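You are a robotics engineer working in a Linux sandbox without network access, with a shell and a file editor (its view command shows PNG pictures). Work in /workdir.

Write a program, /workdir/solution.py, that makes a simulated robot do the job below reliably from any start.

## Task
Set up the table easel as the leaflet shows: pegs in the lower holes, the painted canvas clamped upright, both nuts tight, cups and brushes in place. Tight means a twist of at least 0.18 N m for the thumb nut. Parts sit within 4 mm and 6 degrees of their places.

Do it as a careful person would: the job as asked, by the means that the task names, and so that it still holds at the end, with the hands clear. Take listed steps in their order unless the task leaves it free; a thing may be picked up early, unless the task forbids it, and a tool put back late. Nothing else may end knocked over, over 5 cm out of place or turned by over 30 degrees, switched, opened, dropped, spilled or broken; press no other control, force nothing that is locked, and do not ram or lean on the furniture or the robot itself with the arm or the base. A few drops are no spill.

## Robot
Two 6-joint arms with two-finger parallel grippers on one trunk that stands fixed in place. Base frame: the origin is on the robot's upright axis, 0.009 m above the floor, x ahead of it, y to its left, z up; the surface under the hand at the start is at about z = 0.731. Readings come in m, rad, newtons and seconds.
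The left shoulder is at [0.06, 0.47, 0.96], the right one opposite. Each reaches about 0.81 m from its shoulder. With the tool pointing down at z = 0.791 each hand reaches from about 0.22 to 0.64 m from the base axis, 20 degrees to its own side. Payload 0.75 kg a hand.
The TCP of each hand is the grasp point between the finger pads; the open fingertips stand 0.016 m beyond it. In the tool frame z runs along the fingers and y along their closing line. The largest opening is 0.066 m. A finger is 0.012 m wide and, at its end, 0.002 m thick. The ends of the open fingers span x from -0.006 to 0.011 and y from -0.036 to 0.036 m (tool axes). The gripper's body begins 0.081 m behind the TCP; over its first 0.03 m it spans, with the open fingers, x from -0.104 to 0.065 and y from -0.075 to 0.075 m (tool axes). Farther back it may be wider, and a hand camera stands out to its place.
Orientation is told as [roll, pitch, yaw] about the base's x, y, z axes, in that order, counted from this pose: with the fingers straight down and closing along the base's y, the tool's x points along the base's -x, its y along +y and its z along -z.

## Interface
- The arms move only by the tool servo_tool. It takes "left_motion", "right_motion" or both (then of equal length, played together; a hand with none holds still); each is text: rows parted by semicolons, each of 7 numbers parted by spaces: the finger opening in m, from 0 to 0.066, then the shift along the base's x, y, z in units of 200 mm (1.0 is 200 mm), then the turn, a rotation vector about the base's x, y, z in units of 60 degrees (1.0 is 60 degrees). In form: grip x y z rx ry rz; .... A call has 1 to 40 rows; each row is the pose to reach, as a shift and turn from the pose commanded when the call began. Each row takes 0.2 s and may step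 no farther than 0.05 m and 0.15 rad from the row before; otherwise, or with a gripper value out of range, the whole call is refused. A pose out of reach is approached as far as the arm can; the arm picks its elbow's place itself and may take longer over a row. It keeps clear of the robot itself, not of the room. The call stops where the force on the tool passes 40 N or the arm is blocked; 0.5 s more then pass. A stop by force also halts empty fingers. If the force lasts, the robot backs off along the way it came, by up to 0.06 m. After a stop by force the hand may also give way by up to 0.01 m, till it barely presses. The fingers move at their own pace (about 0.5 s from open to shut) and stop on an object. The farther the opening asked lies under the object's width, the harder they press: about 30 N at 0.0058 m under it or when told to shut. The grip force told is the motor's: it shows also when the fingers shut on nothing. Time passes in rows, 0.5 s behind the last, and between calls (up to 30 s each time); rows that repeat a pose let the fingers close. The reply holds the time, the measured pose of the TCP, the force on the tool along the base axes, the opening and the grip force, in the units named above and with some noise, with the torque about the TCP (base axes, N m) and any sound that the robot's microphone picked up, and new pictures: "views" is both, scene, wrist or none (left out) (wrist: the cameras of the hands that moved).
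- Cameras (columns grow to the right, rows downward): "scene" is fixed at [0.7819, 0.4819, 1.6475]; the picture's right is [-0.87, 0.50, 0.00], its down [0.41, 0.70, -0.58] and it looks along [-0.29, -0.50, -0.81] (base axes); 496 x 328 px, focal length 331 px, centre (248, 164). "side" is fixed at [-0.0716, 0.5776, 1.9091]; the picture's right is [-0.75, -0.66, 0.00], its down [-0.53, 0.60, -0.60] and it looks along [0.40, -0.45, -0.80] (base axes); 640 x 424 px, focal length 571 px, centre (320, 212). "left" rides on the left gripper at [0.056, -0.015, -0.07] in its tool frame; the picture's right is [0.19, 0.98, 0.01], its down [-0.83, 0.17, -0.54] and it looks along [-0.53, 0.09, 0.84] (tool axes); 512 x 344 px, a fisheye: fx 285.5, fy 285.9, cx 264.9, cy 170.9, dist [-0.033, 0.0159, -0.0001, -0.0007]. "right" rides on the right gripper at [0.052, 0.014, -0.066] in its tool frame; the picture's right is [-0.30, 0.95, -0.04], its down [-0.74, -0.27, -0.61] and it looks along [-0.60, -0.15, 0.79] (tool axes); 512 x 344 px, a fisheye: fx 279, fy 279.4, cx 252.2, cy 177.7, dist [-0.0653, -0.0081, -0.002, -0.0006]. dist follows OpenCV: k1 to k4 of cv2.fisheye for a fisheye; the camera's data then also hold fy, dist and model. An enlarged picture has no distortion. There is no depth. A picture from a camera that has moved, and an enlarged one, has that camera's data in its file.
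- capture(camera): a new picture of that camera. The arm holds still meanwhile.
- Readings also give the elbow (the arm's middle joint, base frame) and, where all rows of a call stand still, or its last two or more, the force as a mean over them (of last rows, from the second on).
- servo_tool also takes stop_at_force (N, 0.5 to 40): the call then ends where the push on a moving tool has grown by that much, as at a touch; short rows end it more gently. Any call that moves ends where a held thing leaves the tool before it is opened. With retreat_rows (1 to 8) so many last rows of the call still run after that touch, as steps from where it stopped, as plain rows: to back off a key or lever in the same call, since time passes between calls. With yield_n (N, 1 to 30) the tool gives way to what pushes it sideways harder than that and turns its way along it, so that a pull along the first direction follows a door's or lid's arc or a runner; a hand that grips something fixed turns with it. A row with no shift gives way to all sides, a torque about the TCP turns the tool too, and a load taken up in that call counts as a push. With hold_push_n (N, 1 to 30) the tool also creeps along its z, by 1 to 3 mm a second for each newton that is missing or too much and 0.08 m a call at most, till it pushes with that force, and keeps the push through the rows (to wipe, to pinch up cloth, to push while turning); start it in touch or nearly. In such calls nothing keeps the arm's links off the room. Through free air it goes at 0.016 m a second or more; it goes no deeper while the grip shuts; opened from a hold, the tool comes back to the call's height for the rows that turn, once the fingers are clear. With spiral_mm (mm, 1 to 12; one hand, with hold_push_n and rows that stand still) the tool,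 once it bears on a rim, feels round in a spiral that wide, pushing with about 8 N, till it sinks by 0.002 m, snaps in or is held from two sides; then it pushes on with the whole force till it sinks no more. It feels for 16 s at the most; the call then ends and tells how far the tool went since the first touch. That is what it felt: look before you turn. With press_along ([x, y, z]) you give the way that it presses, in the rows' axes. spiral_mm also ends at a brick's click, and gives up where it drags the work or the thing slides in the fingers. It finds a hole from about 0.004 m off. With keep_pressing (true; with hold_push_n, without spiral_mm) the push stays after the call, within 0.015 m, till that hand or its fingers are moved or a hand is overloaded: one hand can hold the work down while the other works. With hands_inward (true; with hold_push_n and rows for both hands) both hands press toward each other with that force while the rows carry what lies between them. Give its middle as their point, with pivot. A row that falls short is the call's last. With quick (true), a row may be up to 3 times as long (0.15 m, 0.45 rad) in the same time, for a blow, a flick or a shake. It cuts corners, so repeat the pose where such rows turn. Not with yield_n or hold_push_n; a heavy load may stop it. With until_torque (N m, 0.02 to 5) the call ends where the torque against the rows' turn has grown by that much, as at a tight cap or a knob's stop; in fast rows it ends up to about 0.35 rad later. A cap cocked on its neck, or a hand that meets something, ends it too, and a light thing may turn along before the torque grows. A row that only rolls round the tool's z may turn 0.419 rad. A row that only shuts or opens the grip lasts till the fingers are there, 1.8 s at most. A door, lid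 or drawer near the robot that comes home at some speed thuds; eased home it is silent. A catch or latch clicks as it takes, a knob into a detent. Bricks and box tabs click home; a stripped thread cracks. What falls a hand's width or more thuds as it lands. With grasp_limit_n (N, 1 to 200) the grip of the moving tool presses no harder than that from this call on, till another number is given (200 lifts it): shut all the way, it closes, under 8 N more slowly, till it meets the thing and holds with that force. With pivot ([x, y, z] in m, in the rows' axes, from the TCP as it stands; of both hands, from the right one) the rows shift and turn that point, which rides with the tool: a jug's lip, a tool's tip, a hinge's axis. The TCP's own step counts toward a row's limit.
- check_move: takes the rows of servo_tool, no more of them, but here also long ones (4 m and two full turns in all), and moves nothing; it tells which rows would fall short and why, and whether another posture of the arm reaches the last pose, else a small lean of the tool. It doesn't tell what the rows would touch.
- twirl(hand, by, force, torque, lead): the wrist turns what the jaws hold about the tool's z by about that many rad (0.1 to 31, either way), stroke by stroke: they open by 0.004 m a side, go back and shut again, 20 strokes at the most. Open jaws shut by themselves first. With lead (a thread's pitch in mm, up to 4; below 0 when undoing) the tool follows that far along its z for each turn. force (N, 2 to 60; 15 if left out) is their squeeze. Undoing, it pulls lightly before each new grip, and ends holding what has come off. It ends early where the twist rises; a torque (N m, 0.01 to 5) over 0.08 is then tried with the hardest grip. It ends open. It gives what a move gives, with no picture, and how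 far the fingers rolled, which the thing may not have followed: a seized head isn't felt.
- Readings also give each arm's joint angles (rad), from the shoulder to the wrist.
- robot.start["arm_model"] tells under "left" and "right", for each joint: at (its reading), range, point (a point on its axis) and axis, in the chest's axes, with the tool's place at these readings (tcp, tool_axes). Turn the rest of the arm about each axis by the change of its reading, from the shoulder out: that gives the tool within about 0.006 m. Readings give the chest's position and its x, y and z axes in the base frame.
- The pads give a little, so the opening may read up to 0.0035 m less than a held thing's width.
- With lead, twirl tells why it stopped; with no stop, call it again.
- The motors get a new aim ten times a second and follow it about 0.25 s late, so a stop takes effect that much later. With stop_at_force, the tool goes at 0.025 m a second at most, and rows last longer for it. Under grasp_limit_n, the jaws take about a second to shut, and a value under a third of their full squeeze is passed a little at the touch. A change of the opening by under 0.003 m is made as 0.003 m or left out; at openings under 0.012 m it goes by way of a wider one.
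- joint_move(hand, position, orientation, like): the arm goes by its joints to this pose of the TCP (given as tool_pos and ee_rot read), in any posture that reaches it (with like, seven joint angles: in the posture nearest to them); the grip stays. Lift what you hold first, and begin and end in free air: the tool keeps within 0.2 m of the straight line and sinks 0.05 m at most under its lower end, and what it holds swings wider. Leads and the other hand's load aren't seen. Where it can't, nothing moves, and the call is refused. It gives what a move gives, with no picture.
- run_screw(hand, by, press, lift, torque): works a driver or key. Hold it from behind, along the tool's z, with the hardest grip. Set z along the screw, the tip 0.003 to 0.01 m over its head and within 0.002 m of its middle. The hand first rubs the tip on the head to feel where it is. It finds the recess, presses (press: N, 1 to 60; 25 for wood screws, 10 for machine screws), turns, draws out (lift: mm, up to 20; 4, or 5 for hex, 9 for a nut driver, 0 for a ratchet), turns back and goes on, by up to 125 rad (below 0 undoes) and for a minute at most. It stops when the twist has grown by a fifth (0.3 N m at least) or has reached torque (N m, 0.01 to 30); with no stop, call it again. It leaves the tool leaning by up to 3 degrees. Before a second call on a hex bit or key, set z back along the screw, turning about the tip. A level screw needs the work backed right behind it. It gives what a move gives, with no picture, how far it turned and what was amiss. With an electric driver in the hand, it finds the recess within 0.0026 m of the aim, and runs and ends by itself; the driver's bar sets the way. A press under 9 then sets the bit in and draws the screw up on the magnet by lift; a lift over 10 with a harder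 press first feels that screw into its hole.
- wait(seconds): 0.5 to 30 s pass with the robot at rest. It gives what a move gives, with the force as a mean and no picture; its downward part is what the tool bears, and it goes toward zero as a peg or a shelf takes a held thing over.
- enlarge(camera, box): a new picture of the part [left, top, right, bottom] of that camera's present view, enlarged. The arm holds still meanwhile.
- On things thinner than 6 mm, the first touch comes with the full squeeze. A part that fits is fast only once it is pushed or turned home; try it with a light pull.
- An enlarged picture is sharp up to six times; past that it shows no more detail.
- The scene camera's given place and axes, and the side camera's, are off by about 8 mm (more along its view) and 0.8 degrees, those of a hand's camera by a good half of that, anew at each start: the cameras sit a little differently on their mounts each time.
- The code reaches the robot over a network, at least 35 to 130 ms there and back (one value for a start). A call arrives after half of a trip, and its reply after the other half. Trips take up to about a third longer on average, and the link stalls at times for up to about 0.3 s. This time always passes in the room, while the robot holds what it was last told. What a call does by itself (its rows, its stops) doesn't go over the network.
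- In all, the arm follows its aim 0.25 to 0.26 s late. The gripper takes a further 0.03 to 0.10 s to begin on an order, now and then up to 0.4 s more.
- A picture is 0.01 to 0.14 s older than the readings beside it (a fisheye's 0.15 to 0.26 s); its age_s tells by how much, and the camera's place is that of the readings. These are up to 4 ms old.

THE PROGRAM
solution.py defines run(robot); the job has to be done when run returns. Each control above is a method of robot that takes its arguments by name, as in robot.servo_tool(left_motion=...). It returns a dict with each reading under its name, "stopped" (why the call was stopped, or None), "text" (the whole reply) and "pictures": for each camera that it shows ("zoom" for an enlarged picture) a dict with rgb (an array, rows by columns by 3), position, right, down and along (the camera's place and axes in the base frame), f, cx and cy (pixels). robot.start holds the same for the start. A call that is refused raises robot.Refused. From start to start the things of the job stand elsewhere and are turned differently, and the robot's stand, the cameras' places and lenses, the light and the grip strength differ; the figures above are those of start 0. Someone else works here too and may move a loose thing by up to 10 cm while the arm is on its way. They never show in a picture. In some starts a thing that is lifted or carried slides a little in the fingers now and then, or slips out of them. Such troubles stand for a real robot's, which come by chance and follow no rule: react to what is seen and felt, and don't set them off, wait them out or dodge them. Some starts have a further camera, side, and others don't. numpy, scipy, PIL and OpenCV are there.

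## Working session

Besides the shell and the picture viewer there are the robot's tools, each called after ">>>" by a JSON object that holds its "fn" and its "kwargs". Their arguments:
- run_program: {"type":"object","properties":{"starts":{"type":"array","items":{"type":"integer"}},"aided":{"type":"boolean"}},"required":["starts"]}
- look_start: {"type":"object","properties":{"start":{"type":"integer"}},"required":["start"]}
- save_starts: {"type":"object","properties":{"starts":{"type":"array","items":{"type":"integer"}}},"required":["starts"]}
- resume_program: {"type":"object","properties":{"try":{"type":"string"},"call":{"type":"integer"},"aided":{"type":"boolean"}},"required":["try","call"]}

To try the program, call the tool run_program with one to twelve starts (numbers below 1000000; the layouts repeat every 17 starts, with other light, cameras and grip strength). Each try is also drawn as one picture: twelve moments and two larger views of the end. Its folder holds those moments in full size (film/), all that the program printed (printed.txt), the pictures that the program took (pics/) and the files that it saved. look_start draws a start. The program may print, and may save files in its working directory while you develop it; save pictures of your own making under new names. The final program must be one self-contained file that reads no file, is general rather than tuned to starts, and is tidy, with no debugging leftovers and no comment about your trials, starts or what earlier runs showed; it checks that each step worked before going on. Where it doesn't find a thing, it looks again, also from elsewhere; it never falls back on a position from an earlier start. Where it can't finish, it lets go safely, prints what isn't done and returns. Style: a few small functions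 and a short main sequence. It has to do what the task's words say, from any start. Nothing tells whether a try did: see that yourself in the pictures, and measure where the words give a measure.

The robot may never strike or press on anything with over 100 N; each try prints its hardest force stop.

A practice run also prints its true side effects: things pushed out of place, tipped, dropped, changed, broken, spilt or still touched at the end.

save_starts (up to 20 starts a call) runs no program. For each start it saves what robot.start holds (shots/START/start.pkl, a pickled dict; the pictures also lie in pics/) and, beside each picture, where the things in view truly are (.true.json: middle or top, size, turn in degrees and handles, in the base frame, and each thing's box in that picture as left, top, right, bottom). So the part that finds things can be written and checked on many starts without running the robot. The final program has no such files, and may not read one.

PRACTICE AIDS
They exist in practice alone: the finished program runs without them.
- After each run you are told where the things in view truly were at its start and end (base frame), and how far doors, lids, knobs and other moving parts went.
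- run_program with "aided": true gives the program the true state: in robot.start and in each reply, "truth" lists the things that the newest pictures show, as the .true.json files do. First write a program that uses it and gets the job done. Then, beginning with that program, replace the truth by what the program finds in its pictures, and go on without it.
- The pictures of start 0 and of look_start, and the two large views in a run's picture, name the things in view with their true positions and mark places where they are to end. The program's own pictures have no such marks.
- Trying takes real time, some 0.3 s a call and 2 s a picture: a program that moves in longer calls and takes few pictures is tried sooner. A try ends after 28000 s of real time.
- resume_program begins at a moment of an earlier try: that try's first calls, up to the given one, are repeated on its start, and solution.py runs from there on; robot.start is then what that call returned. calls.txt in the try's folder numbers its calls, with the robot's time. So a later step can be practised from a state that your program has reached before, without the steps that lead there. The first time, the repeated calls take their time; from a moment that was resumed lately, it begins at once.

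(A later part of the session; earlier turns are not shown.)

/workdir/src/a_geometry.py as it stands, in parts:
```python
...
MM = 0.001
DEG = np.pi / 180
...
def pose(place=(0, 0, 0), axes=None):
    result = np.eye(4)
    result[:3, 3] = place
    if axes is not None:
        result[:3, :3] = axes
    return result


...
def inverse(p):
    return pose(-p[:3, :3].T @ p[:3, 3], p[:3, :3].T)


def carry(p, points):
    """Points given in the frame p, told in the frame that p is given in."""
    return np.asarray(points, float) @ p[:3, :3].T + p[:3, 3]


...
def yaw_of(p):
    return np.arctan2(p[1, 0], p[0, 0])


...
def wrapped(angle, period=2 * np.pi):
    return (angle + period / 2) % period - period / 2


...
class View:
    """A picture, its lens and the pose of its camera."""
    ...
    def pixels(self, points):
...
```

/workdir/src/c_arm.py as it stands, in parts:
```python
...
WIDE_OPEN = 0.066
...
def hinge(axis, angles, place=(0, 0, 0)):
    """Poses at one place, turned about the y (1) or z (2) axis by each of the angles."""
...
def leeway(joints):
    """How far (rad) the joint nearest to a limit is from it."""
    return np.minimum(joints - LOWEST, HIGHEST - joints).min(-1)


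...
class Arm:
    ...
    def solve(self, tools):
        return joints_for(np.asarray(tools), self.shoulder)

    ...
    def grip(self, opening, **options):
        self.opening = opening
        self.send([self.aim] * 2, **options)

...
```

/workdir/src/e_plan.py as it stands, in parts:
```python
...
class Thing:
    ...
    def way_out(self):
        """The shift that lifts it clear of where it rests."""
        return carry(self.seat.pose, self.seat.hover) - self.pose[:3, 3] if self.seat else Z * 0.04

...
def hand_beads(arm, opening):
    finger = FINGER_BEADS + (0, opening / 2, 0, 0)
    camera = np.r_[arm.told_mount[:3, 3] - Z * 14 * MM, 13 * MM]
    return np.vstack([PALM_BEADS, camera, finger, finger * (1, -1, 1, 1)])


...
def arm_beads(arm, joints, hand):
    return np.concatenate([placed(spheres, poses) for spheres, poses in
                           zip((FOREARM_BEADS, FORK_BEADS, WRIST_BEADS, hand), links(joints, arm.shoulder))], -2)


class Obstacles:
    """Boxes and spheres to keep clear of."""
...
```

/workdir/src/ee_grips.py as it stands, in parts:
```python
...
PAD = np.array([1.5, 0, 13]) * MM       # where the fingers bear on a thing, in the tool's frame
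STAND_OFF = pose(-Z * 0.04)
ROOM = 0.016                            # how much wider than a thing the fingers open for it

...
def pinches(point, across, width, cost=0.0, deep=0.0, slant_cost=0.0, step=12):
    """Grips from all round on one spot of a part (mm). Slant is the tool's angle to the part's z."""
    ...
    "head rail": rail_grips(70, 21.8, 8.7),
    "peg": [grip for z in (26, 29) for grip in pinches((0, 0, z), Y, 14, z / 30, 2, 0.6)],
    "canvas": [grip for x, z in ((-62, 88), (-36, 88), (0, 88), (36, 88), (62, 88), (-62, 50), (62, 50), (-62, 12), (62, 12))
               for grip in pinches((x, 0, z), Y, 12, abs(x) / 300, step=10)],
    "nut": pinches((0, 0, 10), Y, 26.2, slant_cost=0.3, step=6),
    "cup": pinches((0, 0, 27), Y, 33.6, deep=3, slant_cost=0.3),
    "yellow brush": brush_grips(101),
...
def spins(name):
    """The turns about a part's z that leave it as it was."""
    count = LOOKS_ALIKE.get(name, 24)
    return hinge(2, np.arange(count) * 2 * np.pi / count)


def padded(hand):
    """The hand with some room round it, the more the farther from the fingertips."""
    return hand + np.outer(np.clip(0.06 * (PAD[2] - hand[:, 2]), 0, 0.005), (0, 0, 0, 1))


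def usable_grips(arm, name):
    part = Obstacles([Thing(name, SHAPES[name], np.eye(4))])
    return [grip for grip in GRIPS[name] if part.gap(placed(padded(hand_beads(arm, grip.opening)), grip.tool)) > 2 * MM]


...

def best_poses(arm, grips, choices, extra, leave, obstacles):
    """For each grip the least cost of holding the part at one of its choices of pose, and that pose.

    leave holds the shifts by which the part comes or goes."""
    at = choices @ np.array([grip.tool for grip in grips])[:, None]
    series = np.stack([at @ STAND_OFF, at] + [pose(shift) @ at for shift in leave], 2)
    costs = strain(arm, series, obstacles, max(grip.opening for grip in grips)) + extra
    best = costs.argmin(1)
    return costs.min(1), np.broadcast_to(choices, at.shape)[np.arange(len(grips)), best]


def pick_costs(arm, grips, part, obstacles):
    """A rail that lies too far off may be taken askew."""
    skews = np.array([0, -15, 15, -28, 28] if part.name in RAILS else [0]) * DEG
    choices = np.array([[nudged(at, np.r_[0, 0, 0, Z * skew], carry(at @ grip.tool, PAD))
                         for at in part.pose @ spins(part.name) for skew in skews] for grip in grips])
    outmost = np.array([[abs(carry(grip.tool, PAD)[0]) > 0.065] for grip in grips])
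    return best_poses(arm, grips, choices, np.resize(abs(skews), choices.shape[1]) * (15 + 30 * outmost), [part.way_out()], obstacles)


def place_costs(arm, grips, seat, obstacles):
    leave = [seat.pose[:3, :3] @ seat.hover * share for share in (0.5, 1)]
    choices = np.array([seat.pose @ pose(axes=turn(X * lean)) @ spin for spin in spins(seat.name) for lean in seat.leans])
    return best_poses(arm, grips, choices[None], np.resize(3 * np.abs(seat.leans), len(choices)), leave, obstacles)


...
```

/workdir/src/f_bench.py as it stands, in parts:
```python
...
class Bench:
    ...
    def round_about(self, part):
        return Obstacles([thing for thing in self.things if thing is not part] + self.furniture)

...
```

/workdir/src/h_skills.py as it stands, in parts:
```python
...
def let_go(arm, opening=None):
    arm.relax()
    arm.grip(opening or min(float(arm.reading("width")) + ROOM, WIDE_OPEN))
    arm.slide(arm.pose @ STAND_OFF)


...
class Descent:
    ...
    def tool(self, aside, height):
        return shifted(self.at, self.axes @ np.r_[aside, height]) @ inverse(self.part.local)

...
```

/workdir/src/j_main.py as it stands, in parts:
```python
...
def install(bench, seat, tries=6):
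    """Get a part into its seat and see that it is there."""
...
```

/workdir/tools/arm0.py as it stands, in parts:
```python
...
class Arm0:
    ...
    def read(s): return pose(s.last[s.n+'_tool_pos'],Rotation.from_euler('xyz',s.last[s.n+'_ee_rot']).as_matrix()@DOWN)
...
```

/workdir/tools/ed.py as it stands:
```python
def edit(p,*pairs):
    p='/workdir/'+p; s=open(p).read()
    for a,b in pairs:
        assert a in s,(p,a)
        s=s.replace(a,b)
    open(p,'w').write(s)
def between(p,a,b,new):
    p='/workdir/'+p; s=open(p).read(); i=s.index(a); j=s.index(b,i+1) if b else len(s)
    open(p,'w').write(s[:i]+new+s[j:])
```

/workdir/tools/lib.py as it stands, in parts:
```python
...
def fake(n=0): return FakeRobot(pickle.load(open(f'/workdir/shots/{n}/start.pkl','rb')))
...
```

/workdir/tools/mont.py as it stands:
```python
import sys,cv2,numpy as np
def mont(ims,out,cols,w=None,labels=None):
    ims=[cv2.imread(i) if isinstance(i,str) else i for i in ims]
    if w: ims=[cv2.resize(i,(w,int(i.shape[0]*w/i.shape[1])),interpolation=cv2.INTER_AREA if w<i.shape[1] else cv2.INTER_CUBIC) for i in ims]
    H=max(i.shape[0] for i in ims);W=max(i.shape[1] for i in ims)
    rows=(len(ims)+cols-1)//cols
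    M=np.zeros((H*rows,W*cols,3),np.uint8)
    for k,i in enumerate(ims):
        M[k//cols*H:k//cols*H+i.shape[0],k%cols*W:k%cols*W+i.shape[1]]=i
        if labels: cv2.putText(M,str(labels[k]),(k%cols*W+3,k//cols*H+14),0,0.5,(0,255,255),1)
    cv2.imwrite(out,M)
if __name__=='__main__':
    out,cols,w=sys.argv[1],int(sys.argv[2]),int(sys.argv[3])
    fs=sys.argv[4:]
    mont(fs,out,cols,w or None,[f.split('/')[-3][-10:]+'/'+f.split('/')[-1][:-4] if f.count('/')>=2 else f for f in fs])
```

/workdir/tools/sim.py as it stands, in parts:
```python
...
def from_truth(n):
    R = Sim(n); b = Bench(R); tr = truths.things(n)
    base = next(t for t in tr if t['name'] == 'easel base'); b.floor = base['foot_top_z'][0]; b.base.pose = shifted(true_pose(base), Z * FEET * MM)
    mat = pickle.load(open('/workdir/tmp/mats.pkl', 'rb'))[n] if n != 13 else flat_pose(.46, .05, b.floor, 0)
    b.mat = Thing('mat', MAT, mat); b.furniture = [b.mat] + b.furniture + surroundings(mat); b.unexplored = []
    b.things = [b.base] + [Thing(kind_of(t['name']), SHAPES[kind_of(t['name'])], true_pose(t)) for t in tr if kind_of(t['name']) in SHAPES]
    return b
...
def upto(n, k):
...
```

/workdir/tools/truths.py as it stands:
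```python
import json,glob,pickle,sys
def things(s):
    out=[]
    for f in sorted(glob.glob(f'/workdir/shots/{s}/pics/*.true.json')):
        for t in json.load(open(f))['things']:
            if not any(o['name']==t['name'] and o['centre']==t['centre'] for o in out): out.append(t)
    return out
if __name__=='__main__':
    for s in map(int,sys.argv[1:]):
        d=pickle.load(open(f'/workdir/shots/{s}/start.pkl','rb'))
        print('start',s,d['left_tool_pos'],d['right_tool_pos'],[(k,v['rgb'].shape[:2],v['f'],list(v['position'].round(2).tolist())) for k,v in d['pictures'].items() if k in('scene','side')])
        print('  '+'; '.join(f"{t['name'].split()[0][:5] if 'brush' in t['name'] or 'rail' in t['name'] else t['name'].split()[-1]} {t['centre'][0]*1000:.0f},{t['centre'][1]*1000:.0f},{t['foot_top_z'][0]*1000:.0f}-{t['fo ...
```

```bash
cd /workdir && cat > tmp/s5.py <<'E'
exec(open('/workdir/tools/sim.py').read())
def why(b,part,arm,tools,opening):
    J=arm.solve(tools); S=arm_beads(arm,J,padded(hand_beads(arm,opening))); out=[]
    for t in [t for t in b.things if t is not part]+b.furniture:
        g=Obstacles([t]).gap(S[...,None,:]); i=np.unravel_index(g.argmin(),g.shape)
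        if g.min()<2*MM: out.append((t.name,round(g.min()/MM,1),int(i[0]),(carry(inverse(tools[i[0]]),S[i][:3])/MM).round().astype(int).tolist()))
    return out
if __name__=='__main__':
  for a in sys.argv[1:]:
    n,k=map(int,a.split(':')); b,part,seat=upto(n,k); ob=b.round_about(part); print(a)
    for arm in b.arms:
      for z in (29,33):
        for g in pinches((0,0,z),Y,14,0,2,0,step=6):
            sl=round(np.arccos(-g.tool[2,2])/DEG)*(1 if g.tool[2,0]<=1e-6 else -1)
            if abs(sl) not in (48,60,66,78,90): continue
            at=seat.pose@hinge(2,np.arange(72)*5*DEG)@g.tool; ser=np.stack([at@pose(-Z*.02),at,pose(seat.pose[:3,2]*.024)@at],1); J=arm.solve(ser); ok=leeway(J).min(1)>.03
            if ok.any():
                gap=ob.gap(arm_beads(arm,J[ok],padded(hand_beads(arm,.022)))).min(1); i=gap.argmax()
                if gap[i]>-.008: print('  ',arm.name,z,sl,ok.sum(),(gap>MM).sum(),round(gap[i]/MM,1),at[ok][i][:3,2],why(b,part,arm,ser[ok][i],.022))
E
python tmp/s5.py 6:3 6:4 14:4
```

```text
6:3
   right 29 90 27 0 -5.8 [ 0.26  0.87 -0.42] [('upright', np.float32(-4.5), 1, [11, 17, -7]), ('cross rail', np.float32(-5.8), 1, [11, -17, -7])]
   right 29 -90 25 0 -6.0 [ 0.26  0.87 -0.42] [('upright', np.float32(-6.0), 1, [-10, -17, -7]), ('cross rail', np.float32(-5.8), 1, [-10, 17, -7])]
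   right 29 78 24 0 -2.7 [ 0.06  0.75 -0.66] [('upright', np.float32(-2.7), 1, [14, 20, -18]), ('cross rail', np.float32(-2.7), 1, [7, -12, 13])]
   right 29 -78 23 0 -3.4 [ 0.06  0.81 -0.59] [('upright', np.float32(-3.4), 1, [-12, -18, -12]), ('cross rail', np.float32(-3.2), 1, [-6, 14, 8])]
   right 29 66 22 1 1.6 [-0.17  0.43 -0.89] [('cross rail', np.float32(1.6), 1, [7, -12, 13])]
   right 29 -66 19 0 0.5 [-0.18  0.36 -0.92] [('upright', np.float32(0.5), 1, [-16, -22, -28])]
   right 29 60 20 4 3.0 [-0.28  0.36 -0.89] []
   right 29 -60 17 3 3.0 [-0.28  0.36 -0.89] []
   right 29 48 13 3 2.9 [-0.47  0.36 -0.8 ] []
   right 29 -48 10 4 3.6 [-0.48  0.3  -0.82] []
   right 29 -48 10 4 3.6 [-0.48  0.3  -0.82] []
   right 29 48 13 3 2.9 [-0.47  0.36 -0.8 ] []
   right 29 -60 17 3 3.0 [-0.28  0.36 -0.89] []
   right 29 60 20 4 3.0 [-0.28  0.36 -0.89] []
   right 29 -66 19 0 0.5 [-0.18  0.36 -0.92] [('upright', np.float32(0.5), 1, [-16, -22, -28])]
   right 29 66 22 1 1.6 [-0.17  0.43 -0.89] [('cross rail', np.float32(1.6), 1, [7, -13, 14])]
   right 29 -78 23 0 -3.4 [ 0.06  0.81 -0.59] [('upright', np.float32(-3.4), 1, [-12, -18, -12]), ('cross rail', np.float32(-3.2), 1, [-6, 14, 8])]
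   right 29 78 24 0 -2.7 [ 0.06  0.75 -0.66] [('upright', np.float32(-2.7), 1, [14, 20, -18]), ('cross rail', np.float32(-2.7), 1, [7, -13, 13])]
   right 29 -90 25 0 -6.0 [ 0.26  0.87 -0.42] [('upright', np.float32(-6.0), 1, [-10, -17, -7]), ('cross rail', np.float32(-5.8), 1, [-10, 17, -7])]
   right 29 90 27 0 -5.8 [ 0.26  0.87 -0.42] [('upright', np.float32(-4.5), 1, [11, 17, -7]), ('cross rail', np.float32(-5.8), 1, [11, -17, -7])]
   right 33 90 26 0 -3.8 [ 0.26  0.83 -0.49] [('upright', np.float32(-2.5), 1, [13, 18, -12]), ('cross rail', np.float32(-3.8), 1, [10, -16, -2])]
   right 33 -90 25 0 -4.2 [ 0.26  0.83 -0.49] [('upright', np.float32(-4.2), 1, [-11, -18, -12]), ('cross rail', np.float32(-4.1), 1, [-8, 16, -2])]
   right 33 78 24 0 0.5 [ 0.06  0.75 -0.66] [('upright', np.float32(1.0), 1, [15, 21, -23]), ('cross rail', np.float32(0.5), 1, [8, -14, 8])]
   right 33 -78 22 0 -0.8 [ 0.06  0.81 -0.59] [('upright', np.float32(0.3), 1, [-13, -20, -18]), ('cross rail', np.float32(-0.8), 1, [-7, 15, 3])]
   right 33 66 21 4 3.1 [-0.17  0.43 -0.89] []
   right 33 -66 19 3 3.9 [-0.18  0.36 -0.92] []
   right 33 60 19 7 4.6 [-0.29  0.29 -0.91] []
   right 33 -60 16 3 4.4 [-0.28  0.36 -0.89] []
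   right 33 48 13 3 5.5 [-0.47  0.36 -0.8 ] []
   right 33 -48 8 3 5.5 [-0.47  0.36 -0.8 ] []
   right 33 -48 8 3 5.5 [-0.47  0.36 -0.8 ] []
   right 33 48 13 3 5.5 [-0.47  0.36 -0.8 ] []
   right 33 -60 16 3 4.4 [-0.28  0.36 -0.89] []
   right 33 60 19 7 4.6 [-0.29  0.29 -0.91] []
   right 33 -66 19 3 3.9 [-0.18  0.36 -0.92] []
   right 33 66 21 4 3.1 [-0.17  0.43 -0.89] []
   right 33 -78 22 0 -0.8 [ 0.06  0.81 -0.59] [('upright', np.float32(0.3), 1, [-13, -20, -18]), ('cross rail', np.float32(-0.8), 1, [-7, 15, 3])]
   right 33 78 24 0 0.5 [ 0.06  0.75 -0.66] [('upright', np.float32(1.0), 1, [15, 21, -23]), ('cross rail', np.float32(0.5), 1, [8, -14, 8])]
   right 33 -90 25 0 -4.2 [ 0.26  0.83 -0.49] [('upright', np.float32(-4.2), 1, [-11, -18, -12]), ('cross rail', np.float32(-4.1), 1, [-8, 16, -2])]
   right 33 90 26 0 -3.8 [ 0.26  0.83 -0.49] [('upright', np.float32(-2.5), 1, [13, 18, -12]), ('cross rail', np.float32(-3.8), 1, [10, -16, -2])]
6:4
   left 29 90 13 0 -5.8 [-0.12 -0.9  -0.42] [('upright', np.float32(-4.5), 1, [11, -17, -7]), ('cross rail', np.float32(-5.8), 1, [11, 17, -7])]
   left 29 -90 10 0 -6.0 [-0.12 -0.9  -0.42] [('upright', np.float32(-6.0), 1, [-10, 17, -7]), ('cross rail', np.float32(-5.8), 1, [-10, -17, -7])]
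   left 29 -90 10 0 -6.0 [-0.12 -0.9  -0.42] [('upright', np.float32(-6.0), 1, [-10, 17, -7]), ('cross rail', np.float32(-5.8), 1, [-10, -17, -7])]
   left 29 90 13 0 -5.8 [-0.12 -0.9  -0.42] [('upright', np.float32(-4.5), 1, [11, -17, -7]), ('cross rail', np.float32(-5.8), 1, [11, 17, -7])]
   left 33 90 13 0 -3.8 [-0.1  -0.87 -0.49] [('upright', np.float32(-2.5), 1, [13, -18, -12]), ('cross rail', np.float32(-3.8), 1, [10, 16, -2])]
   left 33 -90 9 0 -4.2 [-0.1  -0.87 -0.49] [('upright', np.float32(-4.2), 1, [-12, 18, -12]), ('cross rail', np.float32(-4.1), 1, [-8, -16, -2])]
   left 33 -90 9 0 -4.2 [-0.1  -0.87 -0.49] [('upright', np.float32(-4.2), 1, [-11, 18, -12]), ('cross rail', np.float32(-4.1), 1, [-9, -16, -2])]
   left 33 90 13 0 -3.8 [-0.1  -0.87 -0.49] [('upright', np.float32(-2.5), 1, [13, -18, -12]), ('cross rail', np.float32(-3.8), 1, [10, 16, -2])]
   right 29 78 15 0 -4.0 [ 0.06  0.69 -0.72] [('upright', np.float32(-4.0), 1, [16, 22, -28]), ('peg', np.float32(-3.1), 1, [9, -67, -86]), ('cross rail', np.float32(-2.7), 1, [7, -13, 14])]
   right 29 66 10 0 -0.3 [-0.16  0.57 -0.81] [('cross rail', np.float32(-0.3), 1, [7, -12, 14])]
   right 29 -66 6 0 -6.6 [-0.18  0.96 -0.23] [('base', np.float32(1.2), 1, [-9, 67, -86]), ('upright', np.float32(-4.2), 2, [-96, -13, -110]), ('peg', np.float32(-0.1), 1, [-22, 0, -113]), ('cross rail', np.float32(-6.6), 1, [-16, 22, -28]), ('yellow brush', np.float32(-3.0), 1, [0, 0, -200])]
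   right 29 60 2 0 -2.8 [-0.25  0.78 -0.58] [('cross rail', np.float32(-2.8), 1, [7, -12, 13])]
   right 29 60 2 0 -2.8 [-0.25  0.78 -0.58] [('cross rail', np.float32(-2.8), 1, [7, -12, 13])]
   right 29 -66 6 0 -6.6 [-0.18  0.96 -0.23] [('base', np.float32(1.2), 1, [-9, 67, -86]), ('upright', np.float32(-4.2), 2, [-96, -13, -110]), ('peg', np.float32(-0.1), 1, [-22, 0, -113]), ('cross rail', np.float32(-6.6), 1, [-16, 22, -28]), ('yellow brush', np.float32(-3.0), 1, [0, 0, -200])]
   right 29 66 10 0 -0.3 [-0.16  0.57 -0.81] [('cross rail', np.float32(-0.3), 1, [7, -12, 14])]
   right 29 78 15 0 -4.0 [ 0.06  0.69 -0.72] [('upright', np.float32(-4.0), 1, [16, 22, -28]), ('peg', np.float32(-3.1), 1, [9, -67, -86]), ('cross rail', np.float32(-2.7), 1, [7, -13, 14])]
   right 33 78 15 0 -0.8 [ 0.06  0.69 -0.72] [('upright', np.float32(-0.5), 1, [16, 22, -28]), ('peg', np.float32(-0.8), 1, [9, -67, -86]), ('cross rail', np.float32(1.0), 1, [8, -14, 8])]
   right 33 -78 12 0 -6.3 [ 0.03  0.34 -0.94] [('upright', np.float32(-6.3), 1, [-16, -26, -42]), ('upright', np.float32(0.8), 1, [-46, 51, -229])]
   right 33 66 8 5 1.5 [-0.15  0.63 -0.76] [('cross rail', np.float32(1.5), 1, [7, -12, 14])]
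   right 33 -66 6 0 -4.2 [-0.18  0.96 -0.23] [('base', np.float32(1.9), 1, [-9, 67, -86]), ('upright', np.float32(-4.2), 2, [-96, -13, -110]), ('cross rail', np.float32(-2.6), 1, [-16, 22, -28]), ('yellow brush', np.float32(-2.5), 1, [0, 0, -200])]
   right 33 -66 6 0 -4.2 [-0.18  0.96 -0.23] [('base', np.float32(1.9), 1, [-9, 67, -86]), ('upright', np.float32(-4.2), 2, [-96, -13, -110]), ('cross rail', np.float32(-2.6), 1, [-16, 22, -28]), ('yellow brush', np.float32(-2.5), 1, [0, 0, -200])]
   right 33 66 8 5 1.5 [-0.15  0.63 -0.76] [('cross rail', np.float32(1.5), 1, [7, -12, 14])]
   right 33 -78 12 0 -6.3 [ 0.03  0.34 -0.94] [('upright', np.float32(-6.3), 1, [-16, -26, -42]), ('upright', np.float32(0.8), 1, [-46, 51, -229])]
   right 33 78 15 0 -0.8 [ 0.06  0.69 -0.72] [('upright', np.float32(-0.5), 1, [16, 22, -28]), ('peg', np.float32(-0.8), 1, [9, -67, -86]), ('cross rail', np.float32(1.0), 1, [8, -14, 8])]
14:4
   left 29 90 18 0 -5.8 [ 0.18 -0.89 -0.42] [('upright', np.float32(-4.5), 1, [11, -17, -7]), ('cross rail', np.float32(-5.8), 1, [12, 17, -7])]
   left 29 -90 16 0 -6.0 [ 0.18 -0.89 -0.42] [('upright', np.float32(-6.0), 1, [-10, 17, -7]), ('cross rail', np.float32(-5.8), 1, [-10, -17, -7])]
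   left 29 78 16 0 -2.7 [-0.   -0.76 -0.66] [('upright', np.float32(-2.7), 1, [14, -20, -18]), ('cross rail', np.float32(-2.7), 1, [7, 13, 14])]
   left 29 -78 13 0 -4.0 [-0.02 -0.86 -0.52] [('upright', np.float32(-2.2), 1, [-11, 18, -12]), ('cross rail', np.float32(-4.0), 1, [-6, -14, 8])]
   left 29 66 11 0 -0.3 [-0.2  -0.55 -0.81] [('cross rail', np.float32(-0.3), 1, [7, 12, 14])]
   left 29 -66 8 0 -0.3 [-0.2  -0.55 -0.81] [('upright', np.float32(0.5), 1, [-16, 22, -28]), ('cross rail', np.float32(-0.3), 1, [-4, -12, 13])]
   left 29 60 5 0 -2.3 [-0.31 -0.71 -0.64] [('cross rail', np.float32(-2.3), 1, [7, 12, 13])]
   left 29 -60 3 0 -1.5 [-0.31 -0.65 -0.69] [('cross rail', np.float32(-1.5), 1, [-4, -12, 14])]
   left 29 -60 3 0 -1.5 [-0.31 -0.65 -0.69] [('cross rail', np.float32(-1.5), 1, [-4, -13, 14])]
   left 29 60 5 0 -2.3 [-0.31 -0.71 -0.64] [('cross rail', np.float32(-2.3), 1, [7, 12, 13])]
   left 29 -66 8 0 -0.3 [-0.2  -0.55 -0.81] [('upright', np.float32(0.5), 1, [-16, 22, -28]), ('cross rail', np.float32(-0.3), 1, [-4, -12, 13])]
   left 29 66 11 0 -0.3 [-0.2  -0.55 -0.81] [('cross rail', np.float32(-0.3), 1, [7, 13, 13])]
   left 29 -78 13 0 -4.0 [-0.02 -0.86 -0.52] [('upright', np.float32(-2.2), 1, [-12, 18, -12]), ('cross rail', np.float32(-4.0), 1, [-6, -14, 8])]
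   left 29 78 16 0 -2.7 [-0.   -0.76 -0.66] [('upright', np.float32(-2.7), 1, [14, -20, -18]), ('cross rail', np.float32(-2.7), 1, [7, 13, 14])]
   left 29 -90 16 0 -6.0 [ 0.18 -0.89 -0.42] [('upright', np.float32(-6.0), 1, [-10, 17, -7]), ('cross rail', np.float32(-5.8), 1, [-10, -17, -7])]
   left 29 90 18 0 -5.8 [ 0.18 -0.89 -0.42] [('upright', np.float32(-4.5), 1, [11, -17, -7]), ('cross rail', np.float32(-5.8), 1, [12, 17, -7])]
   left 33 90 18 0 -3.8 [ 0.19 -0.85 -0.49] [('upright', np.float32(-2.5), 1, [13, -18, -12]), ('cross rail', np.float32(-3.8), 1, [10, 16, -2])]
   left 33 -90 16 0 -4.2 [ 0.19 -0.85 -0.49] [('upright', np.float32(-4.2), 1, [-12, 18, -12]), ('cross rail', np.float32(-4.1), 1, [-9, -16, -2])]
   left 33 78 15 0 0.5 [-0.   -0.76 -0.66] [('upright', np.float32(1.0), 1, [15, -21, -23]), ('cross rail', np.float32(0.5), 1, [8, 14, 8])]
   left 33 -78 13 0 -2.1 [-0.02 -0.86 -0.52] [('upright', np.float32(1.3), 1, [-11, 18, -12]), ('cross rail', np.float32(-2.1), 1, [-10, -17, -7])]
   left 33 66 10 6 1.9 [-0.2  -0.55 -0.81] [('cross rail', np.float32(1.9), 1, [7, 13, 14])]
   left 33 -66 8 3 1.9 [-0.2  -0.55 -0.81] [('cross rail', np.float32(1.9), 1, [-4, -13, 14])]
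   left 33 60 5 5 1.2 [-0.31 -0.71 -0.64] [('cross rail', np.float32(1.2), 1, [7, 13, 14])]
   left 33 -60 1 1 1.2 [-0.34 -0.86 -0.38] [('cross rail', np.float32(1.2), 1, [-4, -12, 14])]
   left 33 -60 1 1 1.2 [-0.34 -0.86 -0.38] [('cross rail', np.float32(1.2), 1, [-4, -12, 14])]
   left 33 60 5 5 1.2 [-0.31 -0.71 -0.64] [('cross rail', np.float32(1.2), 1, [7, 13, 14])]
   left 33 -66 8 3 1.9 [-0.2  -0.55 -0.81] [('cross rail', np.float32(1.9), 1, [-4, -13, 14])]
   left 33 66 10 6 1.9 [-0.2  -0.55 -0.81] [('cross rail', np.float32(1.9), 1, [7, 12, 14])]
   left 33 -78 13 0 -2.1 [-0.02 -0.86 -0.52] [('upright', np.float32(1.3), 1, [-11, 18, -12]), ('cross rail', np.float32(-2.1), 1, [-10, -17, -7])]
   left 33 78 15 0 0.5 [-0.   -0.76 -0.66] [('upright', np.float32(1.0), 1, [15, -21, -23]), ('cross rail', np.float32(0.5), 1, [8, 14, 8])]
   left 33 -90 16 0 -4.2 [ 0.19 -0.85 -0.49] [('upright', np.float32(-4.2), 1, [-11, 18, -12]), ('cross rail', np.float32(-4.1), 1, [-9, -16, -2])]
   left 33 90 18 0 -3.8 [ 0.19 -0.85 -0.49] [('upright', np.float32(-2.5), 1, [13, -18, -12]), ('cross rail', np.float32(-3.8), 1, [10, 16, -2])]
   right 29 78 20 0 -4.0 [-0.17  0.68 -0.72] [('upright', np.float32(-4.0), 1, [16, 22, -28]), ('peg', np.float32(-3.1), 1, [9, -67, -86]), ('cross rail', np.float32(-2.7), 1, [7, -13, 14])]
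   right 29 66 14 1 1.6 [-0.3   0.35 -0.89] [('cross rail', np.float32(1.6), 1, [7, -13, 13])]
   right 29 -66 10 0 0.5 [-0.29  0.28 -0.92] [('upright', np.float32(0.5), 1, [-16, -22, -28])]
   right 29 60 9 1 1.2 [-0.41  0.39 -0.83] [('cross rail', np.float32(1.2), 1, [7, -12, 14])]
   right 29 -60 6 1 2.1 [-0.4   0.32 -0.86] []
   right 29 -60 6 1 2.1 [-0.4   0.32 -0.86] []
   right 29 60 9 1 1.2 [-0.41  0.39 -0.83] [('cross rail', np.float32(1.2), 1, [7, -13, 13])]
   right 29 -66 10 0 0.5 [-0.29  0.28 -0.92] [('upright', np.float32(0.5), 1, [-16, -22, -28])]
   right 29 66 14 1 1.6 [-0.3   0.35 -0.89] [('cross rail', np.float32(1.6), 1, [7, -12, 13])]
   right 29 78 20 0 -4.0 [-0.17  0.68 -0.72] [('upright', np.float32(-4.0), 1, [16, 22, -28]), ('peg', np.float32(-3.1), 1, [9, -67, -86]), ('cross rail', np.float32(-2.7), 1, [7, -13, 14])]
   right 33 78 20 0 -0.8 [-0.17  0.68 -0.72] [('upright', np.float32(-0.5), 1, [16, 22, -28]), ('peg', np.float32(-0.8), 1, [9, -67, -86]), ('cross rail', np.float32(1.0), 1, [8, -14, 8])]
   right 33 -78 16 0 -6.1 [-0.07  0.25 -0.97] [('upright', np.float32(-6.1), 1, [-16, -26, -42])]
   right 33 66 14 8 3.1 [-0.3   0.35 -0.89] []
   right 33 -66 9 2 3.9 [-0.29  0.28 -0.92] []
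   right 33 60 9 9 2.8 [-0.41  0.39 -0.83] []
   right 33 -60 4 0 -6.2 [-0.41  0.39 -0.83] [('upright', np.float32(-6.2), 0, [-96, 13, -110])]
   right 33 -60 4 0 -6.2 [-0.41  0.39 -0.83] [('upright', np.float32(-6.2), 0, [-96, 13, -110])]
   right 33 60 9 9 2.8 [-0.41  0.39 -0.83] []
   right 33 -66 9 2 3.9 [-0.29  0.28 -0.92] []
   right 33 66 14 8 3.1 [-0.3   0.35 -0.89] []
   right 33 -78 16 0 -6.1 [-0.07  0.25 -0.97] [('upright', np.float32(-6.1), 1, [-16, -26, -42])]
   right 33 78 20 0 -0.8 [-0.17  0.68 -0.72] [('upright', np.float32(-0.5), 1, [16, 22, -28]), ('peg', np.float32(-0.8), 1, [9, -67, -86]), ('cross rail', np.float32(1.0), 1, [8, -14, 8])]
```

```bash
cd /workdir && python - <<'E'
import sys; sys.path.insert(0,'tools')
from ed import *
edit('src/ee_grips.py',('STAND_OFF = pose(-Z * 0.04)\nROOM = 0.016                            # how much wider than a thing the fingers open for it',
'STAND_OFF = pose(-Z * 0.03)\nROOM, RELEASE = 0.013, 0.008            # how much wider than a thing the fingers open to take it, and to let it go'),
('''    "peg": [grip for z in (26, 29) for grip in pinches((0, 0, z), Y, 14, z / 30, 2, 0.6)],
''','''    "peg": [grip for z, cost, deep in ((27, 0, 2), (30, 0.4, 2), (33, 1, 4)) for grip in pinches((0, 0, z), Y, 14, cost, deep, 0.6, 6)],
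'''),
('''    "nut": pinches((0, 0, 10), Y, 26.2, slant_cost=0.3, step=6),
''','''    "nut": [grip for z, cost in ((10, 0), (12, 0.7)) for grip in pinches((0, 0, z), Y, 26.2, cost, 0, 0.3, 6)],
'''),
('def best_poses(arm, grips, choices, extra, leave, obstacles):','def best_poses(arm, grips, choices, extra, leave, room, obstacles):'),
('max(grip.opening for grip in grips)) + extra','max(grip.width for grip in grips) + room) + extra'),
('[part.way_out()], obstacles)','[part.way_out()], ROOM, obstacles)'),('len(choices)), leave, obstacles)','len(choices)), leave, RELEASE, obstacles)'))
edit('src/h_skills.py',('+ ROOM, WIDE_OPEN))','+ RELEASE + 1 * MM, WIDE_OPEN))'))
E
cat > tmp/s6.py <<'E'
exec(open('/workdir/tools/sim.py').read())
for a in sys.argv[1:]:
    n,k=map(int,a.split(':')); b,part,seat=upto(n,k); print(a)
    try: install(b,seat,1)
    except Trouble as e: print(e)
E
python tmp/s6.py 3:9 2:11 6:3 14:4 13:9 15:6
```

```text
3:9
  plan nut 3.73 right pad [ 0.  0. 10.] z [ 0.21  0.   -0.98] y [-0. -1. -0.] stand 4.3 s
  plan nut 3.28 right pad [-0.  0. 10.] z [ 0.21 -0.   -0.98] y [ 0. -1.  0.] stand 1.3 s
  plan nut 0.87 left pad [ 0.  0. 10.] z [ 0.59  0.   -0.81] y [0. 1. 0.] seat 1.7 s
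  plan nut 0.24 left pad [ 0. -0. 10.] z [ 0.59  0.   -0.81] y [-0.  1. -0.] seat 1.3 s
2:11
  plan cup 3.52 right pad [ 1.76  0.   24.57] z [ 0.59  0.   -0.81] y [0. 1. 0.] stand 0.6 s
  plan cup 3.03 right pad [ 1.76 -0.   24.57] z [ 0.59 -0.   -0.81] y [-0.  1. -0.] stand 0.3 s
  plan cup 0.68 left pad [ 1.76  0.   24.57] z [ 0.59  0.   -0.81] y [0. 1. 0.] seat 0.4 s
  plan cup 0.26 left pad [ 1.76  0.   24.57] z [ 0.59  0.   -0.81] y [ 0.  1. -0.] seat 0.3 s
6:3
  plan peg 1.79 right pad [ 1.62  0.   25.82] z [ 0.81  0.   -0.59] y [0. 1. 0.] seat 2.8 s
  plan peg 0.83 right pad [ 1.62  0.   25.82] z [ 0.81  0.   -0.59] y [0. 1. 0.] seat 2.3 s
14:4
  plan peg inf left pad [ 0.  0. 29.] z [0. 0. 1.] y [0. 1. 0.] None 9.5 s
no hand can get the peg to its place
13:9
  plan nut inf left pad [ 0.  0. 10.] z [0. 0. 1.] y [0. 1. 0.] None 4.2 s
no hand can get the nut to its place
15:6
  plan canvas inf left pad [-62.   0.  88.] z [0.5  0.   0.87] y [0. 1. 0.] 534 6.7 s
no hand can get the canvas to its place
```

```bash
cd /workdir && cat > tmp/s7.py <<'E'
__name__='x'; exec(open('/workdir/tmp/s5.py').read())
for a in sys.argv[1:]:
    n,k=map(int,a.split(':')); b,part,seat=upto(n,k); ob=b.round_about(part); print(a,part.pose[:3,3],yaw_of(part.pose)/DEG,carry(inverse(b.mat.pose),part.pose[:3,3])/MM,(yaw_of(part.pose)-yaw_of(b.mat.pose))/DEG)
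    res=[]
    for arm in b.arms:
        for g in usable_grips(arm,part.name):
          for s in spins(part.name):
            at=part.pose@s@g.tool; ser=np.stack([at@STAND_OFF,at,pose(Z*.04)@at]); J=arm.solve(ser); l=leeway(J).min()
            if l>-.15: res.append((round(min(ob.gap(arm_beads(arm,J,padded(hand_beads(arm,g.opening)))).min()/MM,l*100),1),round(l,2),arm.name,(carry(g.tool,PAD)/MM).round().tolist(),at[:3,2].round(2).tolist(),why(b,part,arm,ser,g.opening)))
    for r in sorted(res,key=lambda r:-r[0])[:4]: print('  ',r)
E
python tmp/s7.py 15:6 0:8 5:8 2:2; python - <<'E'
exec(open('/workdir/tools/sim.py').read())
for n in range(17):
    b=from_truth(n); c=next(t for t in b.things if t.name=='canvas'); print(n,c.pose[:2,3]/MM,carry(inverse(b.mat.pose),c.pose[:3,3])[:2]/MM,round(wrapped(yaw_of(c.pose)-yaw_of(b.mat.pose)-np.pi/2,np.pi)/DEG))
E
```

```text
15:6 [ 0.64 -0.27  0.75] 95.0 [ 152.57 -291.17    0.  ] 89.59057430841072
   (np.float64(-2.1), np.float64(-0.02), 'right', [-62.0, 0.0, 50.0], [-0.04, 0.5, -0.87], [('furniture', np.float32(0.9), 0, [18, -27, -42])])
   (np.float64(-3.1), np.float64(-0.03), 'right', [0.0, 0.0, 88.0], [-0.07, 0.76, -0.64], [])
   (np.float64(-5.9), np.float64(-0.06), 'right', [-62.0, 0.0, 50.0], [-0.03, 0.34, -0.94], [])
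   (np.float64(-6.2), np.float64(-0.06), 'right', [0.0, 0.0, 88.0], [-0.06, 0.64, -0.77], [('furniture', np.float32(-1.4), 1, [-96, 13, -110])])
0:8 [0.66 0.22 0.74] -98.0 [133.86 256.49   0.  ] -93.46516853390526
5:8 [0.58 0.15 0.74] 56.0 [135.81 233.38   0.  ] 60.53420197169014
   (np.float32(-42.0), np.float64(-0.12), 'right', [-56.0, 0.0, 9.0], [0.53, 0.79, -0.31], [('base', np.float32(-8.3), 1, [9, 55, -86]), ('upright', np.float32(-42.0), 2, [-24, 13, -291]), ('peg', np.float32(-6.8), 1, [-15, 7, -252]), ('cross rail', np.float32(-2.5), 1, [-15, 7, -252]), ('ledge', np.float32(-26.0), 1, [-15, 7, -252]), ('clamp', np.float32(-16.9), 2, [-32, 17, -324]), ('canvas', np.float32(-34.0), 2, [-24, 13, -291]), ('mat', np.float32(-18.0), 1, [47, 16, -80]), ('furniture', np.float32(-18.0), 1, [47, 16, -80])])
   (np.float32(-42.0), np.float64(-0.13), 'right', [-56.0, 0.0, 9.0], [0.53, 0.79, -0.31], [('base', np.float32(-12.2), 2, [-73, -12, -121]), ('upright', np.float32(-42.0), 2, [24, -13, -291]), ('peg', np.float32(-8.7), 1, [15, -7, -252]), ('cross rail', np.float32(-4.8), 1, [15, -7, -252]), ('ledge', np.float32(-27.1), 1, [15, -7, -252]), ('clamp', np.float32(-14.8), 2, [33, -17, -324]), ('canvas', np.float32(-33.9), 2, [24, -13, -291]), ('mat', np.float32(-21.0), 2, [-96, -13, -110]), ('furniture', np.float32(-21.0), 0, [-73, -12, -121])])
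   (np.float32(-42.0), np.float64(-0.13), 'right', [56.0, 0.0, 9.0], [0.53, 0.79, -0.31], [('base', np.float32(-12.2), 2, [-73, -12, -121]), ('upright', np.float32(-42.0), 2, [24, -13, -291]), ('peg', np.float32(-8.7), 1, [15, -7, -252]), ('cross rail', np.float32(-4.8), 1, [15, -7, -252]), ('ledge', np.float32(-27.1), 1, [15, -7, -252]), ('clamp', np.float32(-14.8), 2, [33, -17, -324]), ('canvas', np.float32(-33.9), 2, [24, -13, -291]), ('mat', np.float32(-21.0), 2, [-96, -13, -110]), ('furniture', np.float32(-21.0), 0, [-73, -12, -121])])
   (np.float32(-42.0), np.float64(-0.12), 'right', [56.0, 0.0, 9.0], [0.53, 0.79, -0.31], [('base', np.float32(-8.3), 1, [9, 55, -86]), ('upright', np.float32(-42.0), 2, [-24, 13, -291]), ('peg', np.float32(-6.8), 1, [-15, 7, -252]), ('cross rail', np.float32(-2.5), 1, [-15, 7, -252]), ('ledge', np.float32(-26.0), 1, [-15, 7, -252]), ('clamp', np.float32(-16.9), 2, [-32, 17, -324]), ('canvas', np.float32(-34.0), 2, [-24, 13, -291]), ('mat', np.float32(-18.0), 1, [47, 16, -80]), ('furniture', np.float32(-18.0), 1, [47, 16, -80])])
2:2 [0.26 0.41 0.74] -89.0 [-164.87  359.63   -0.  ] -93.06606696268933
   (np.float32(-15.0), np.float64(0.07), 'left', [-78.0, 0.0, 9.0], [0.0, 0.0, -1.0], [('furniture', np.float32(-15.0), 1, [-9, -67, -86])])
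   (np.float32(-15.0), np.float64(0.15), 'left', [-78.0, 0.0, 9.0], [0.0, 0.0, -1.0], [('furniture', np.float32(-15.0), 1, [-9, 67, -86])])
   (np.float32(-15.0), np.float64(0.07), 'left', [-78.0, 0.0, 9.0], [0.0, 0.0, -1.0], [('furniture', np.float32(-15.0), 1, [-9, 67, -86])])
   (np.float32(-15.0), np.float64(0.16), 'left', [-78.0, 0.0, 9.0], [0.0, 0.0, -1.0], [('furniture', np.float32(-15.0), 1, [-9, -67, -86])])
0 [ 623. -319.] [ 136.91 -287.97] 2
1 [ 628. -390.] [ 130.53 -248.03] 0
2 [ 601. -199.] [ 134.94 -274.22] 0
3 [ 578. -294.] [ 127.66 -282.28] -1
4 [ 627. -210.] [ 135.31 -268.64] -1
5 [ 537. -350.] [ 130.4  -267.62] 0
6 [ 609. -295.] [ 150.68 -272.01] -1
7 [ 568. -272.] [ 144.18 -282.72] 0
8 [ 568. -407.] [ 139.84 -267.05] 0
9 [ 609. -244.] [ 125.36 -279.46] 0
10 [ 631. -273.] [ 133.35 -281.91] 0
11 [ 560. -360.] [ 141.75 -274.25] 0
12 [ 622. -328.] [ 132.48 -287.26] -1
13 [ 611. -203.] [ 151. -253.] 2
14 [ 562. -355.] [ 143.16 -286.99] 0
15 [ 644. -273.] [ 152.57 -291.17] 0
16 [ 556. -332.] [ 125.83 -271.32] 0
```

```bash
cd /workdir && python - <<'E'
exec(open('/workdir/tools/lib.py').read())
ims=[]
for n,k in ((0,'side'),(2,'scene'),(5,'scene')):
    S=fake(n).start; k=k if k in S['pictures'] else 'scene'; k='side' if 'side' in S['pictures'] else k; v=View(S['pictures'][k]); im=cv2.resize(np.clip((v.rgb[...,::-1]/255.)**.6*255,0,255).astype(np.uint8),None,fx=1.3,fy=1.3,interpolation=cv2.INTER_CUBIC)
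    for x,c in ((.2,(0,0,255)),(.16,(0,255,0)),(.12,(255,0,0))):
        for u in v.pixels([(x,y,.83) for y in np.arange(-.7,.7,.03)]): cv2.circle(im,tuple((u*1.3).astype(int).tolist()),1,c,-1)
    ims.append(im)
mont(ims,'/workdir/tmp/m.png',2)
E
```

```text
(no output)
```

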